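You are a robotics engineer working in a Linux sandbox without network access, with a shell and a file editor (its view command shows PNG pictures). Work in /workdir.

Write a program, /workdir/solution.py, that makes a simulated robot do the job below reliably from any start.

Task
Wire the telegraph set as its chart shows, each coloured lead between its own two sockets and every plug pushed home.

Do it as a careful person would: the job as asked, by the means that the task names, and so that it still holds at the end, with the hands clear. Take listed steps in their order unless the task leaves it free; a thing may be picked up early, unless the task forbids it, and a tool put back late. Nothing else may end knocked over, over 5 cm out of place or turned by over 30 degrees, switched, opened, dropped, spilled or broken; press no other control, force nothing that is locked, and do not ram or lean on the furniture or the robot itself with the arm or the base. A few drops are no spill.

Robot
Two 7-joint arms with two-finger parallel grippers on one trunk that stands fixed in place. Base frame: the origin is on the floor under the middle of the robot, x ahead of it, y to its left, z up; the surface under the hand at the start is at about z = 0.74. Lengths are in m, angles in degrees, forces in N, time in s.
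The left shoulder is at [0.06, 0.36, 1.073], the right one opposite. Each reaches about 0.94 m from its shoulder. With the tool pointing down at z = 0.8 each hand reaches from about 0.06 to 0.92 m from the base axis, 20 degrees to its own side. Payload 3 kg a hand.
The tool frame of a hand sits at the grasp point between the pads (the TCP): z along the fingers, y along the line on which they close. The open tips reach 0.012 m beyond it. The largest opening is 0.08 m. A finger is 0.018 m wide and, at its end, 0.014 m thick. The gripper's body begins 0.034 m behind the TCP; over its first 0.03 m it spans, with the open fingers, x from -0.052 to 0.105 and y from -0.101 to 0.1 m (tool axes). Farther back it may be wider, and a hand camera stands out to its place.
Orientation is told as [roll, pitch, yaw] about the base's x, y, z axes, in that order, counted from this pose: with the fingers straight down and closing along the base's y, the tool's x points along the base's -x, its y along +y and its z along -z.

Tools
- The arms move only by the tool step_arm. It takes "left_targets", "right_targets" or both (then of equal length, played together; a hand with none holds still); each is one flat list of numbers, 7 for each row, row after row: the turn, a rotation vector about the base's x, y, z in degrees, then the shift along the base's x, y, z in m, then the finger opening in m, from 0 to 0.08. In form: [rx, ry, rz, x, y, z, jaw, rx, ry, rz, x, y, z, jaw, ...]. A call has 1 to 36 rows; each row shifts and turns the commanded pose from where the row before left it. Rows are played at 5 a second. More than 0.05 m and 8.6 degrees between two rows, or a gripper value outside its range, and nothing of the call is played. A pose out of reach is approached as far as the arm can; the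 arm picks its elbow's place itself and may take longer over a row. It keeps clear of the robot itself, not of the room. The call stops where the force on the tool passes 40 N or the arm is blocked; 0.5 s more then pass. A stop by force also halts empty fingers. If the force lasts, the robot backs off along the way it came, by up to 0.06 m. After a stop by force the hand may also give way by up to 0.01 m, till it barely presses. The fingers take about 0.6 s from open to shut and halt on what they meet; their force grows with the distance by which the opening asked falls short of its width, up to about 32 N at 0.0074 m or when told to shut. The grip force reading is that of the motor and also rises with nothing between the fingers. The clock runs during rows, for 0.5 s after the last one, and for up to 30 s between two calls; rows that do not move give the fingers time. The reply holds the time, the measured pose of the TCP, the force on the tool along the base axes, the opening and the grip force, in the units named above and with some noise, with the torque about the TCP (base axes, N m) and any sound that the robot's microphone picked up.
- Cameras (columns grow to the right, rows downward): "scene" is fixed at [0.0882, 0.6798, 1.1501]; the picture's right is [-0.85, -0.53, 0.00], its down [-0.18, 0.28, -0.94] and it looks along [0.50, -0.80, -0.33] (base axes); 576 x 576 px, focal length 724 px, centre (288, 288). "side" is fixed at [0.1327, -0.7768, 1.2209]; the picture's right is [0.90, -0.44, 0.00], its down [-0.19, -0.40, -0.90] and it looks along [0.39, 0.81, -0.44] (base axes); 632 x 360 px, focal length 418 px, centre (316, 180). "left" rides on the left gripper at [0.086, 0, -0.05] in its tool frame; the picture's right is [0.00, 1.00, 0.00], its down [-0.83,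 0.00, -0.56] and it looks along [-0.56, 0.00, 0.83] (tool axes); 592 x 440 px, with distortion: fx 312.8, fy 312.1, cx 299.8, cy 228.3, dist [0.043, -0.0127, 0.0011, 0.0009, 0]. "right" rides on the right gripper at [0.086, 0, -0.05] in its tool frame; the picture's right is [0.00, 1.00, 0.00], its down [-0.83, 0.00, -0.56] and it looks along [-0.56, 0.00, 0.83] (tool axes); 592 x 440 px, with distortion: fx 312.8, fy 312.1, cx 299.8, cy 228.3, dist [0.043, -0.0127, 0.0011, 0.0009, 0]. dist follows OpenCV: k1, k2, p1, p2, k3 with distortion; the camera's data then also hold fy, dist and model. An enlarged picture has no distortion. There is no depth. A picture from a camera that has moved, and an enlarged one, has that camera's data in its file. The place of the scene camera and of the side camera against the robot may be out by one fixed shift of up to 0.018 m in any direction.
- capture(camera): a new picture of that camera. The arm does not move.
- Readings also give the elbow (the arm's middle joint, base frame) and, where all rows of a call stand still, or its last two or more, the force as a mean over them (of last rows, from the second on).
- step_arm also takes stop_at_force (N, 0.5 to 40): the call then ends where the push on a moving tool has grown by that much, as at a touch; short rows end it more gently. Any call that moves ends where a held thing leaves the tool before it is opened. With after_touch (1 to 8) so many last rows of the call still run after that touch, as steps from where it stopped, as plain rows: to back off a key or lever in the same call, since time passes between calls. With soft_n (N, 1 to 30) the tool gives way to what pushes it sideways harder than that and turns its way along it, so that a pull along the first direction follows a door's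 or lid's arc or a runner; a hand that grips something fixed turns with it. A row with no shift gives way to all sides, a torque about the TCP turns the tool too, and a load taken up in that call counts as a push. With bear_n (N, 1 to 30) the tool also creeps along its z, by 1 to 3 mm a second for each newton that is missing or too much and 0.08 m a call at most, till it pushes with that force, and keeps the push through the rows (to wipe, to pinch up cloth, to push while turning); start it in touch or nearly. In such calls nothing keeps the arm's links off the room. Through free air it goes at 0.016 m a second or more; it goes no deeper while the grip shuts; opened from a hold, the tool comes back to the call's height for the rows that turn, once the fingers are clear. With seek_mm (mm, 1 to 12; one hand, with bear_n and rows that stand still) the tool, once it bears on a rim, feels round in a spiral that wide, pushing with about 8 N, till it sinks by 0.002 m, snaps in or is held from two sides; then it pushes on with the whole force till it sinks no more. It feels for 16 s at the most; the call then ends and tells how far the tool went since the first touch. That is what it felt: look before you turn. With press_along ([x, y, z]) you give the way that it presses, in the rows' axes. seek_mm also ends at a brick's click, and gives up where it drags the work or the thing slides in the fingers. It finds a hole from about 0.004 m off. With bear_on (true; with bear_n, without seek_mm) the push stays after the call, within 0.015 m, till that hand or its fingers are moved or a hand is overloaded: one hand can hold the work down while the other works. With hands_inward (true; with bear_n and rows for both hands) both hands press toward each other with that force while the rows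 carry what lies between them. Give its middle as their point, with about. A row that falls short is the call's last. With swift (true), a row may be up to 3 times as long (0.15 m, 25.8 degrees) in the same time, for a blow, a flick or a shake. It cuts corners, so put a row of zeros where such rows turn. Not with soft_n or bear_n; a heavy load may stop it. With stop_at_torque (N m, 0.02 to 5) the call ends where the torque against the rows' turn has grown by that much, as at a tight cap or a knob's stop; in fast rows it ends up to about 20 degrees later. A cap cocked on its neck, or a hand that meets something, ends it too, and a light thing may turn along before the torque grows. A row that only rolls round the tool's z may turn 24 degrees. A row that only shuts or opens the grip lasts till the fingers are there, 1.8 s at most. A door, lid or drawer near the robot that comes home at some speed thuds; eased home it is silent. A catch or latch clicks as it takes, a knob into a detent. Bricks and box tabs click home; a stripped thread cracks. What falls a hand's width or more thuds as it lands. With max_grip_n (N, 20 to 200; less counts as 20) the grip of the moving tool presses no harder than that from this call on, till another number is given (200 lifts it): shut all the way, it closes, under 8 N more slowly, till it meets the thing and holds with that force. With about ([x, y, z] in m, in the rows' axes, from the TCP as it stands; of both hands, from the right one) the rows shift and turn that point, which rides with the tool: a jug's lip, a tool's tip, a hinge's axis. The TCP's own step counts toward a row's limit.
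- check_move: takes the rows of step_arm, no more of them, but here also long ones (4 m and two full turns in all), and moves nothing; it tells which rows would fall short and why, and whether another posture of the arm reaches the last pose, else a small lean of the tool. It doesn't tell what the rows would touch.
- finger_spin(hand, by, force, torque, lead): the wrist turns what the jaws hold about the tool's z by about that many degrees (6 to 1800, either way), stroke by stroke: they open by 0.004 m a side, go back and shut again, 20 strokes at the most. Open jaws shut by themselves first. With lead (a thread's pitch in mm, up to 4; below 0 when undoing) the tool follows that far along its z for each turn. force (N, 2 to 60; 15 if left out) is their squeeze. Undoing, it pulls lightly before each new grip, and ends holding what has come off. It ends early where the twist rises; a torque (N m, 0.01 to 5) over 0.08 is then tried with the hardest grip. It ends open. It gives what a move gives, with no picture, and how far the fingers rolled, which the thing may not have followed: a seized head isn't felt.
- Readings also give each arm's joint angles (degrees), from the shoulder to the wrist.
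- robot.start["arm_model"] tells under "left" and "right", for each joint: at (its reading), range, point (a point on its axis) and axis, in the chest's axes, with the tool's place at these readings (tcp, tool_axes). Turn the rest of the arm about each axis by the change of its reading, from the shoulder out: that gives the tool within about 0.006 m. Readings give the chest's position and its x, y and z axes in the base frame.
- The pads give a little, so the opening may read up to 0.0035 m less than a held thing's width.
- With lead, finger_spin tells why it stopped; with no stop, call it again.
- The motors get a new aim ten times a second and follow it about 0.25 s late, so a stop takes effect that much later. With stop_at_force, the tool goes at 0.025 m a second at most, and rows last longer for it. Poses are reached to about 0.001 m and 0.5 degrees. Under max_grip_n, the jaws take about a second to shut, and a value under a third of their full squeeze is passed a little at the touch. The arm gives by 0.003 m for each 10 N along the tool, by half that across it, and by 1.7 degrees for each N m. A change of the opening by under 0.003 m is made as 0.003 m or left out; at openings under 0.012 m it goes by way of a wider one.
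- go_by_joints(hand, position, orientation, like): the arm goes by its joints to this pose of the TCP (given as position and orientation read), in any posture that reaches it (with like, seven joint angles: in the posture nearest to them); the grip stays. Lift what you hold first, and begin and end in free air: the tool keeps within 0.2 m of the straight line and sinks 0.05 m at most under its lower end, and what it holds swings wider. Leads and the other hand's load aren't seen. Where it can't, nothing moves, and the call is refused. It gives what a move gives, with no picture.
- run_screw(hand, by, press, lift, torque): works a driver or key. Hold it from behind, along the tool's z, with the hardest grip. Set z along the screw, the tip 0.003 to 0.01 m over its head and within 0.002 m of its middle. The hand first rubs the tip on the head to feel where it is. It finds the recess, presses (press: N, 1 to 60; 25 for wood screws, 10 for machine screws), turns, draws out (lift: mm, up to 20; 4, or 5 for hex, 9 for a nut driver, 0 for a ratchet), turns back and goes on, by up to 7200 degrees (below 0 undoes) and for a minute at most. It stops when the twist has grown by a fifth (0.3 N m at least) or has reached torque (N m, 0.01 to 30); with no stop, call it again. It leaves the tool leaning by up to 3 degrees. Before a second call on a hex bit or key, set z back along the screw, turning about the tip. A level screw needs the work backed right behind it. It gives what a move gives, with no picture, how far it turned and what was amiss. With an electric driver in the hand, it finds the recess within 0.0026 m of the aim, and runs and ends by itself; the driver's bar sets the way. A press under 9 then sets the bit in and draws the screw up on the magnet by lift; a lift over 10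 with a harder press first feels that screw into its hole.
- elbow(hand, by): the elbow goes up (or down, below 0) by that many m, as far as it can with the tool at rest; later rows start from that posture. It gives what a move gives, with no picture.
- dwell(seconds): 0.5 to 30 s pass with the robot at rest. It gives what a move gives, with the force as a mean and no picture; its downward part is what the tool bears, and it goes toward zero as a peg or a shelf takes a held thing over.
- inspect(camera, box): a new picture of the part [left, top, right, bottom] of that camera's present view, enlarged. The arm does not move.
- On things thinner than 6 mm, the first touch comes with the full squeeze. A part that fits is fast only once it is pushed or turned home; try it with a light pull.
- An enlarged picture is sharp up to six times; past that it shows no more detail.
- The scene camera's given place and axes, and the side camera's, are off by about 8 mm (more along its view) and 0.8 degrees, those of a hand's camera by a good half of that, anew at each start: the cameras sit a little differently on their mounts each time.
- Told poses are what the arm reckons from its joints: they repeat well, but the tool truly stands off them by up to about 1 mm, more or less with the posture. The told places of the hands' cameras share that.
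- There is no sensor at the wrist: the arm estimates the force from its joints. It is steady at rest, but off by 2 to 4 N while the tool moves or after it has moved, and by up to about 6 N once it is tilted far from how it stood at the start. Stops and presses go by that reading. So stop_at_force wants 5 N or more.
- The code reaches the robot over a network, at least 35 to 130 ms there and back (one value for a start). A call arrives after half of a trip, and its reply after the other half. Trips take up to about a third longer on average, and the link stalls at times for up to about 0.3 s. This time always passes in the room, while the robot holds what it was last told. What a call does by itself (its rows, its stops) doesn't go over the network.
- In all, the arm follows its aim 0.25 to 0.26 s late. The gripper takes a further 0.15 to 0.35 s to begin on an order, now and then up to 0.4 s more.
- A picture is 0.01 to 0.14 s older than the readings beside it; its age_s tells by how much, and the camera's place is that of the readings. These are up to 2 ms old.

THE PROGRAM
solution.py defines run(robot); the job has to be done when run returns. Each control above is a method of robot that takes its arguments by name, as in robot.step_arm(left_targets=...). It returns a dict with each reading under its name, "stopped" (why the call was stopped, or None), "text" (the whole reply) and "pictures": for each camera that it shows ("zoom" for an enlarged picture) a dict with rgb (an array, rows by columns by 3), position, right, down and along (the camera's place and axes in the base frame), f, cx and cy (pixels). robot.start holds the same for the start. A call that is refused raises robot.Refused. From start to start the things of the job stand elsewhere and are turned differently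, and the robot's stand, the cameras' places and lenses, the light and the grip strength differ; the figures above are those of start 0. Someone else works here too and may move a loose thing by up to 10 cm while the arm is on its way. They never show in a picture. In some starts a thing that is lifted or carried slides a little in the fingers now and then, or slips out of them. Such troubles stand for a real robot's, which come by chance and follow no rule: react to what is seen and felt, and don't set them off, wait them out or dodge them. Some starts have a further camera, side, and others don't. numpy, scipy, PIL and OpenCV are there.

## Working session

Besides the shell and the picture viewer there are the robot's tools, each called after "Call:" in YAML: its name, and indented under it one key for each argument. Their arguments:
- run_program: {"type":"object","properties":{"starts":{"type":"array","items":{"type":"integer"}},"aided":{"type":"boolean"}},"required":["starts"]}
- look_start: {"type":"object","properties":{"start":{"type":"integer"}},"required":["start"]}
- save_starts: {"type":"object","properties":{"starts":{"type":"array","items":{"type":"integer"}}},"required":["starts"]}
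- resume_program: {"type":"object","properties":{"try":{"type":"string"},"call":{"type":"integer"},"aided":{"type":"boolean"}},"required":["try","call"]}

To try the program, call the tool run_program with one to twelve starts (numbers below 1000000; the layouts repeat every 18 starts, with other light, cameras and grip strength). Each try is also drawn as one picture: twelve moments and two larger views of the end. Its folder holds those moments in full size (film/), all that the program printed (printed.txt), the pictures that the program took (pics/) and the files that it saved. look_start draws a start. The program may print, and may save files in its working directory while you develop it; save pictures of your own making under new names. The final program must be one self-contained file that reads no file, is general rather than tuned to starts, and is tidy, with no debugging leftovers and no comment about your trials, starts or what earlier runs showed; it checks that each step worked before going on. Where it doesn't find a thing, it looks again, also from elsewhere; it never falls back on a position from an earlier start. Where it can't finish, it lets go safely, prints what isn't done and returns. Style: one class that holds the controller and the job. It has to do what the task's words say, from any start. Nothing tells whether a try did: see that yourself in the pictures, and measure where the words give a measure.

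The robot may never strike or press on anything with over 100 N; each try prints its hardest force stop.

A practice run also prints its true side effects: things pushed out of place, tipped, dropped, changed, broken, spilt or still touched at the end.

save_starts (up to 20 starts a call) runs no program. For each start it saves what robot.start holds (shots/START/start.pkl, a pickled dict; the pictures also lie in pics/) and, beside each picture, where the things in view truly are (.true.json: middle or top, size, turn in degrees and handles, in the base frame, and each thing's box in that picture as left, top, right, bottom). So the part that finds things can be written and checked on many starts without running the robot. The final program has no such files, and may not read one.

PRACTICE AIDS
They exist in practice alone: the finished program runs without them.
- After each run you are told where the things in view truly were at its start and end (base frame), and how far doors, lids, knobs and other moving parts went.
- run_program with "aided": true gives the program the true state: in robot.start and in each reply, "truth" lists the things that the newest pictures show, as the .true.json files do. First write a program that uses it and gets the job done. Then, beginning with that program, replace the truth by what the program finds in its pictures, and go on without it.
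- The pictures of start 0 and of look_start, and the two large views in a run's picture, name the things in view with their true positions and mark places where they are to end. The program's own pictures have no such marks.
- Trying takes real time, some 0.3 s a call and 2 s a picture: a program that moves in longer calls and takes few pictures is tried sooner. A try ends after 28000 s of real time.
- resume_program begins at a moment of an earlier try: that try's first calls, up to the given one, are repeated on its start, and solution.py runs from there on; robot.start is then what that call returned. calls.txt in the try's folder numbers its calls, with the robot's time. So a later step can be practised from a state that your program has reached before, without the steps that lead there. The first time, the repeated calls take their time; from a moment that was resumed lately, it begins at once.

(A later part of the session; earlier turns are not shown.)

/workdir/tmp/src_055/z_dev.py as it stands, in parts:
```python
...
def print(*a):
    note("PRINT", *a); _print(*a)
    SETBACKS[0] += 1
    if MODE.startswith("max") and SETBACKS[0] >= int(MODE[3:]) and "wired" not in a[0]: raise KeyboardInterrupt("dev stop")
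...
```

View /workdir/runs/060_start401/film.png

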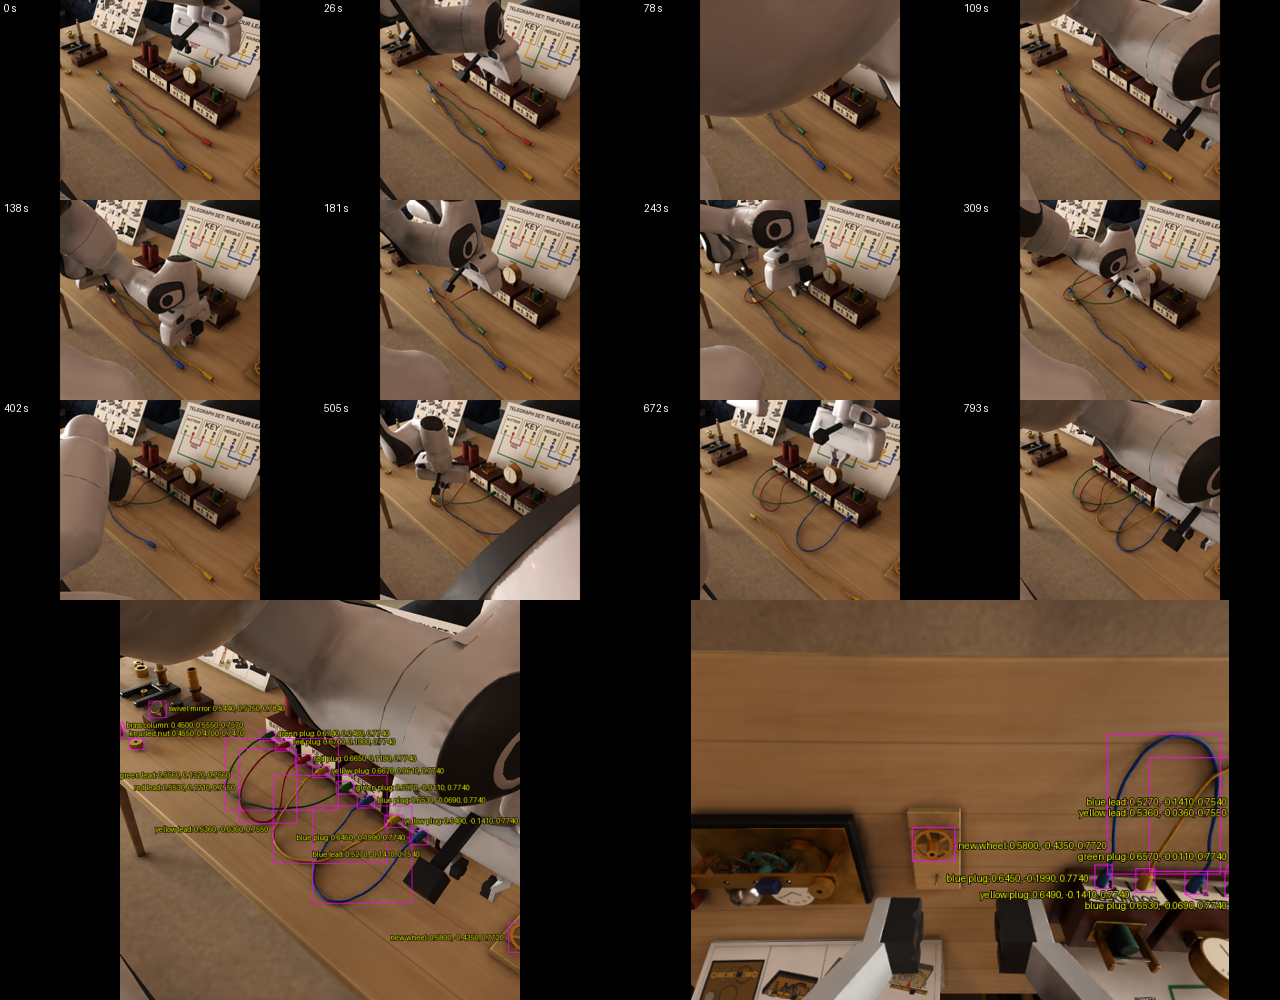

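```bash
cd /workdir && python3 - <<'EOF'
import glob, cv2, numpy as np, os
rows=[]
for s in (401,403,408,411):
    fs=sorted(glob.glob(f'runs/060_start{s}/pics/*_zoom.png'))[-2:]
    ims=[cv2.imread(f) for f in fs]
    print(s,[os.path.basename(f) for f in fs],[i.shape for i in ims])
    ims=[cv2.resize(i,(640,int(i.shape[0]*640/i.shape[1]))) for i in ims]
    h=max(i.shape[0] for i in ims)
    ims=[np.pad(i,((0,h-i.shape[0]),(0,0),(0,0))) for i in ims]
    r=np.hstack(ims); cv2.putText(r,str(s),(5,25),0,0.9,(255,255,255),2); rows.append(r)
cv2.imwrite('/tmp/final_closeups.png',np.vstack(rows))
ims=[]
for s in range(400,412):
    i=cv2.imread(f'runs/060_start{s}/pics/000_scene.png') if os.path.exists(f'runs/060_start{s}/pics/000_scene.png') else None
    f=sorted(glob.glob(f'runs/060_start{s}/film/*.png'))[-1]
    i=cv2.resize(cv2.imread(f),(400,400)); cv2.putText(i,str(s),(5,25),0,0.9,(255,255,255),2); ims.append(i)
cv2.imwrite('/tmp/final_ends.png',np.vstack([np.hstack(ims[k:k+4]) for k in (0,4,8)]))
EOF
head -5 runs/060_start403/calls.txt | cut -c1-220; for s in 403 408 411; do echo == $s; grep -n -i "40\b\|stopp" runs/060_start$s/calls.txt | cut -c1-200 | head -5; done
```

```text
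401 ['501_zoom.png', '502_zoom.png'] [(444, 592, 3), (444, 592, 3)]
403 ['478_zoom.png', '479_zoom.png'] [(444, 592, 3), (444, 592, 3)]
408 ['432_zoom.png', '433_zoom.png'] [(444, 592, 3), (444, 592, 3)]
411 ['519_zoom.png', '520_zoom.png'] [(444, 592, 3), (444, 592, 3)]
1 2.0 s step_arm
2 2.0 s capture
3 6.6 s step_arm
4 6.6 s capture
5 6.7 s capture
== 403
40:40 36.5 s step_arm
42:42 40.4 s step_arm
140:140 220.7 s step_arm
226:226 340.9 s step_arm
240:240 363.9 s step_arm
== 408
40:40 35.0 s step_arm
140:140 213.5 s check_move
240:240 379.0 s step_arm
333:333 540.4 s step_arm
340:340 554.1 s step_arm
== 411
40:40 35.8 s step_arm
43:43 40.3 s step_arm
88:88 140.7 s step_arm
140:140 212.3 s go_by_joints
219:219 340.0 s check_move
```

View /tmp/final_closeups.png

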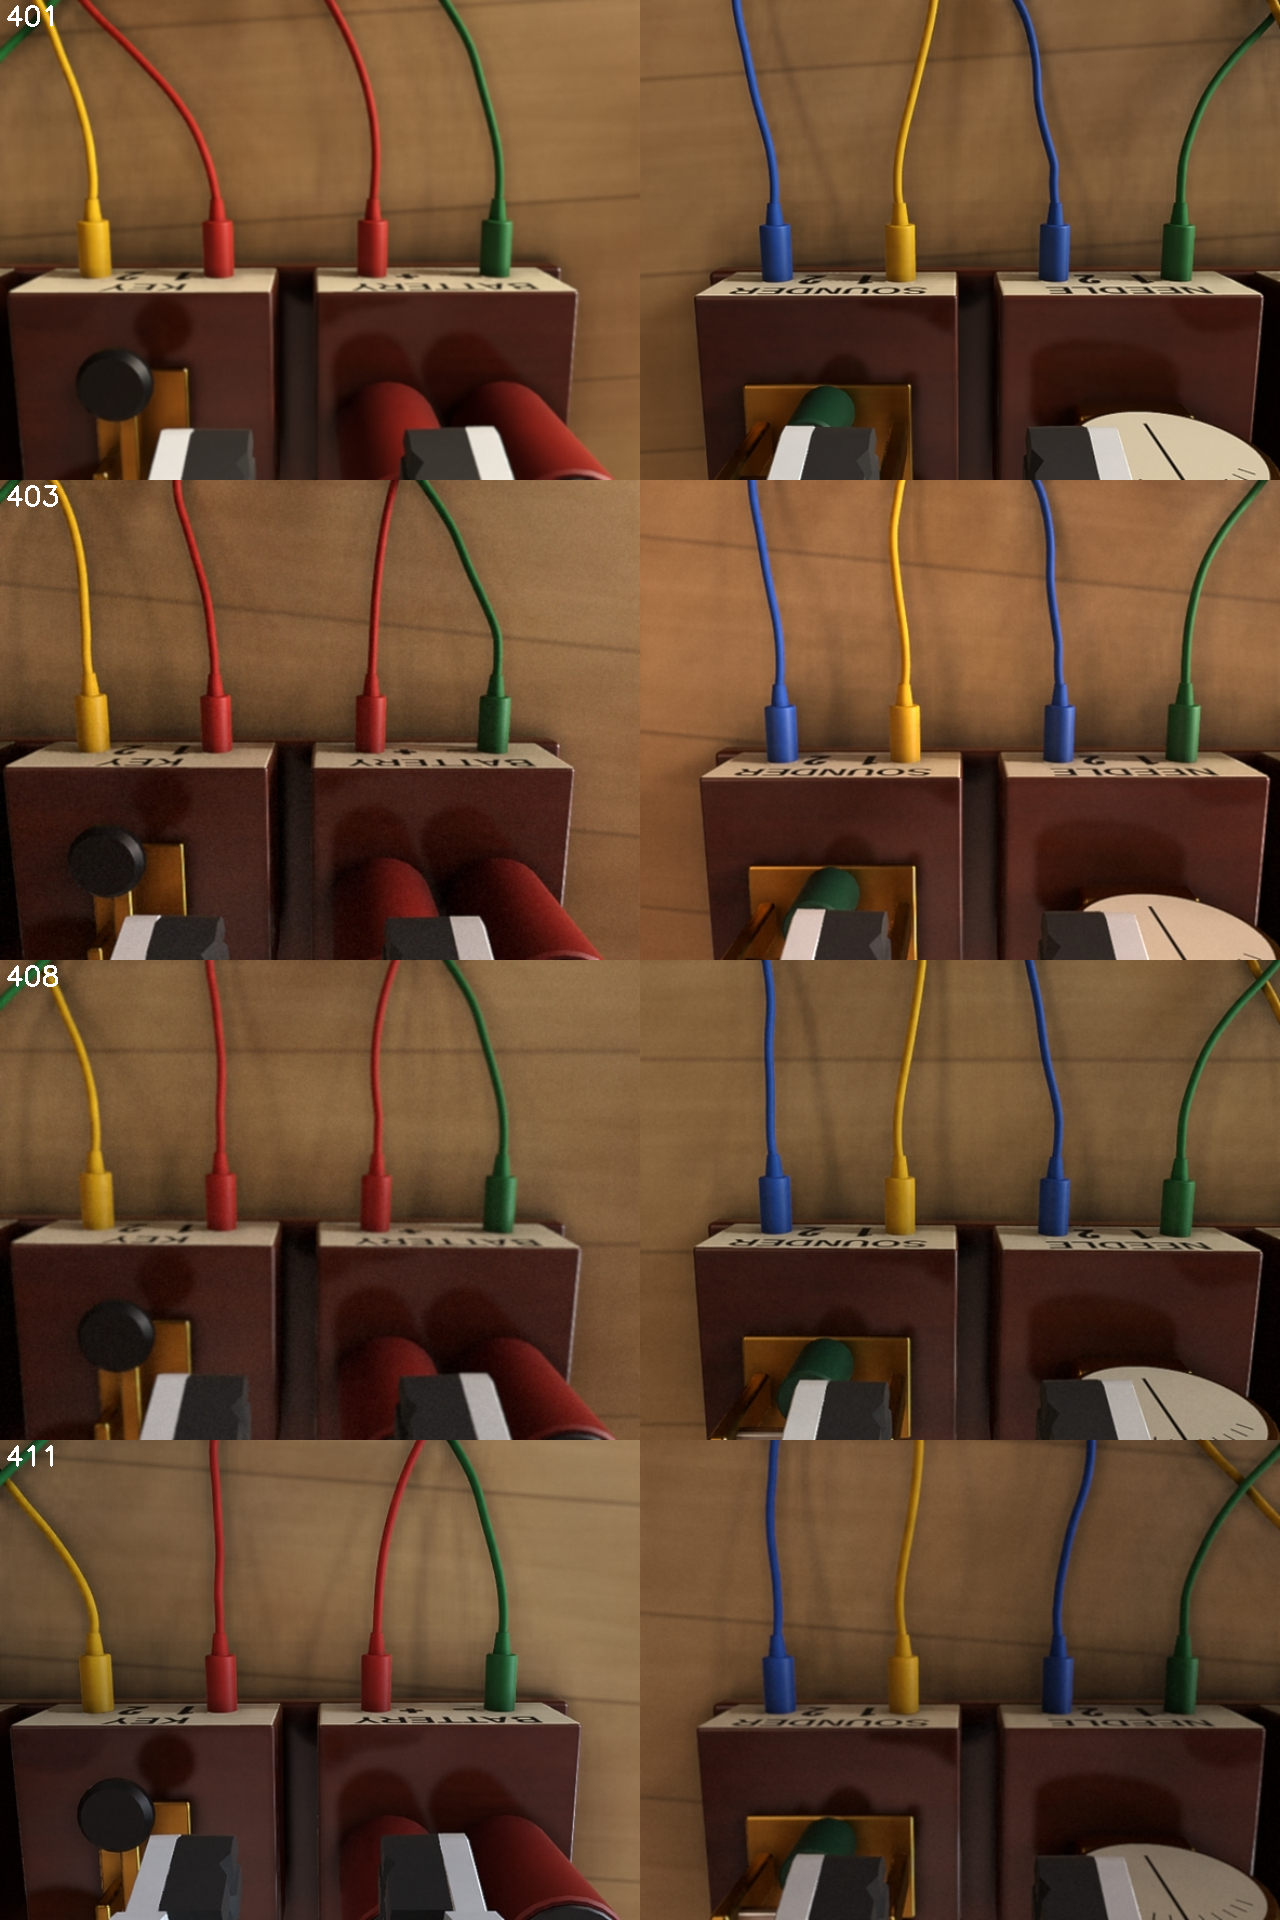

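View /tmp/final_ends.png

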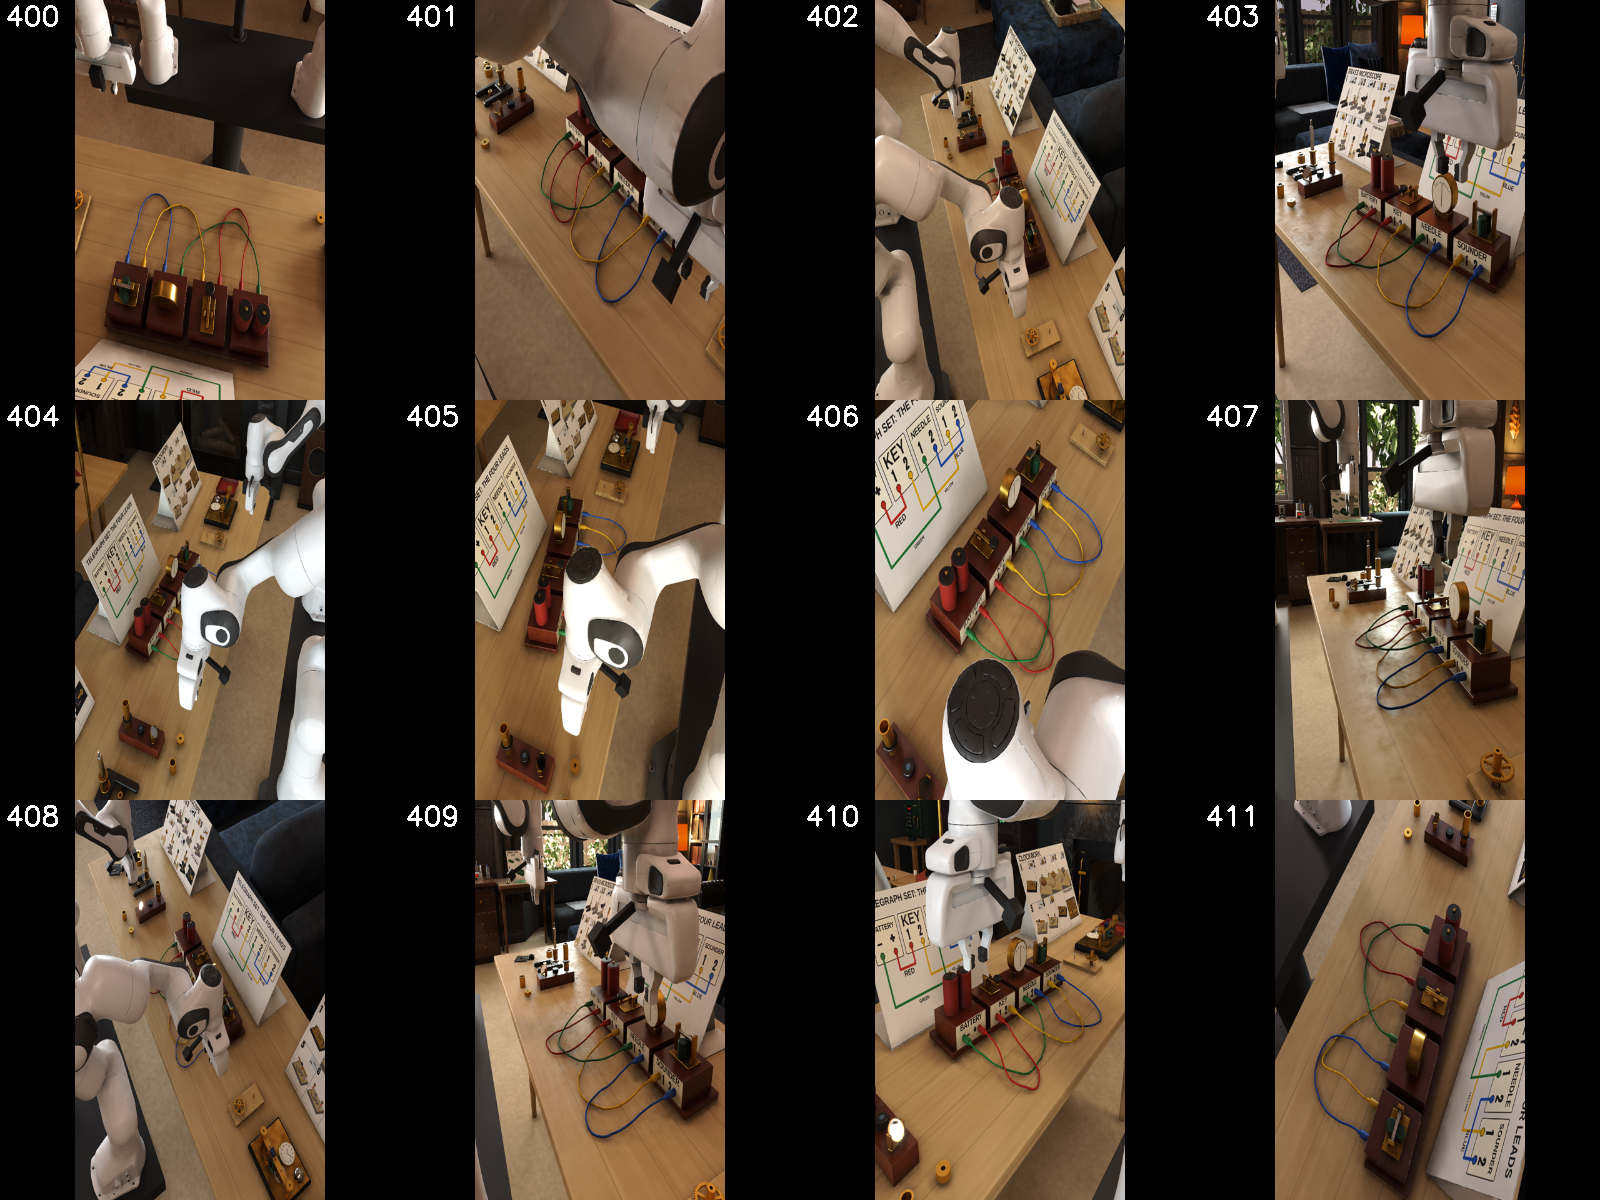

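```bash
cd /workdir && cmp solution.py runs/060_start411/solution.py && echo "same file as tried"; for s in 403 408 411; do awk '{$1="";$2="";$3="";print}' runs/060_start$s/calls.txt | sort | uniq -c | tr '\n' ';'; echo; done; grep -n -i "trial\|debug\|earlier run\|start [0-9]\|todo\|practice" solution.py; grep -n "^import\|^from\|print(" solution.py
```

```text
same file as tried
     49    capture;     65    check_move;      8    go_by_joints;     21    inspect;    295    step_arm;
     49    capture;     51    check_move;      5    go_by_joints;     21    inspect;    267    step_arm;
     57    capture;     66    check_move;      7    go_by_joints;     23    inspect;    323    step_arm;
9:from collections import Counter, namedtuple
10:from contextlib import suppress
11:from itertools import combinations, product
12:from types import SimpleNamespace
14:import cv2
15:import numpy as np
16:from scipy.ndimage import median_filter
17:from scipy.optimize import least_squares, minimize
18:from scipy.sparse import coo_matrix
19:from scipy.sparse.csgraph import dijkstra
20:from scipy.spatial.transform import Rotation
21:from scipy.stats import theilslopes
1476:            print(f"setback: {trouble}")
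1490:            print("not done; no plug is known to be home in:", ", ".join(left_over))
1492:            print("not done; the plugs could not be checked at the end")
1494:            print("all four leads are wired as the chart shows, and every plug is home")
```

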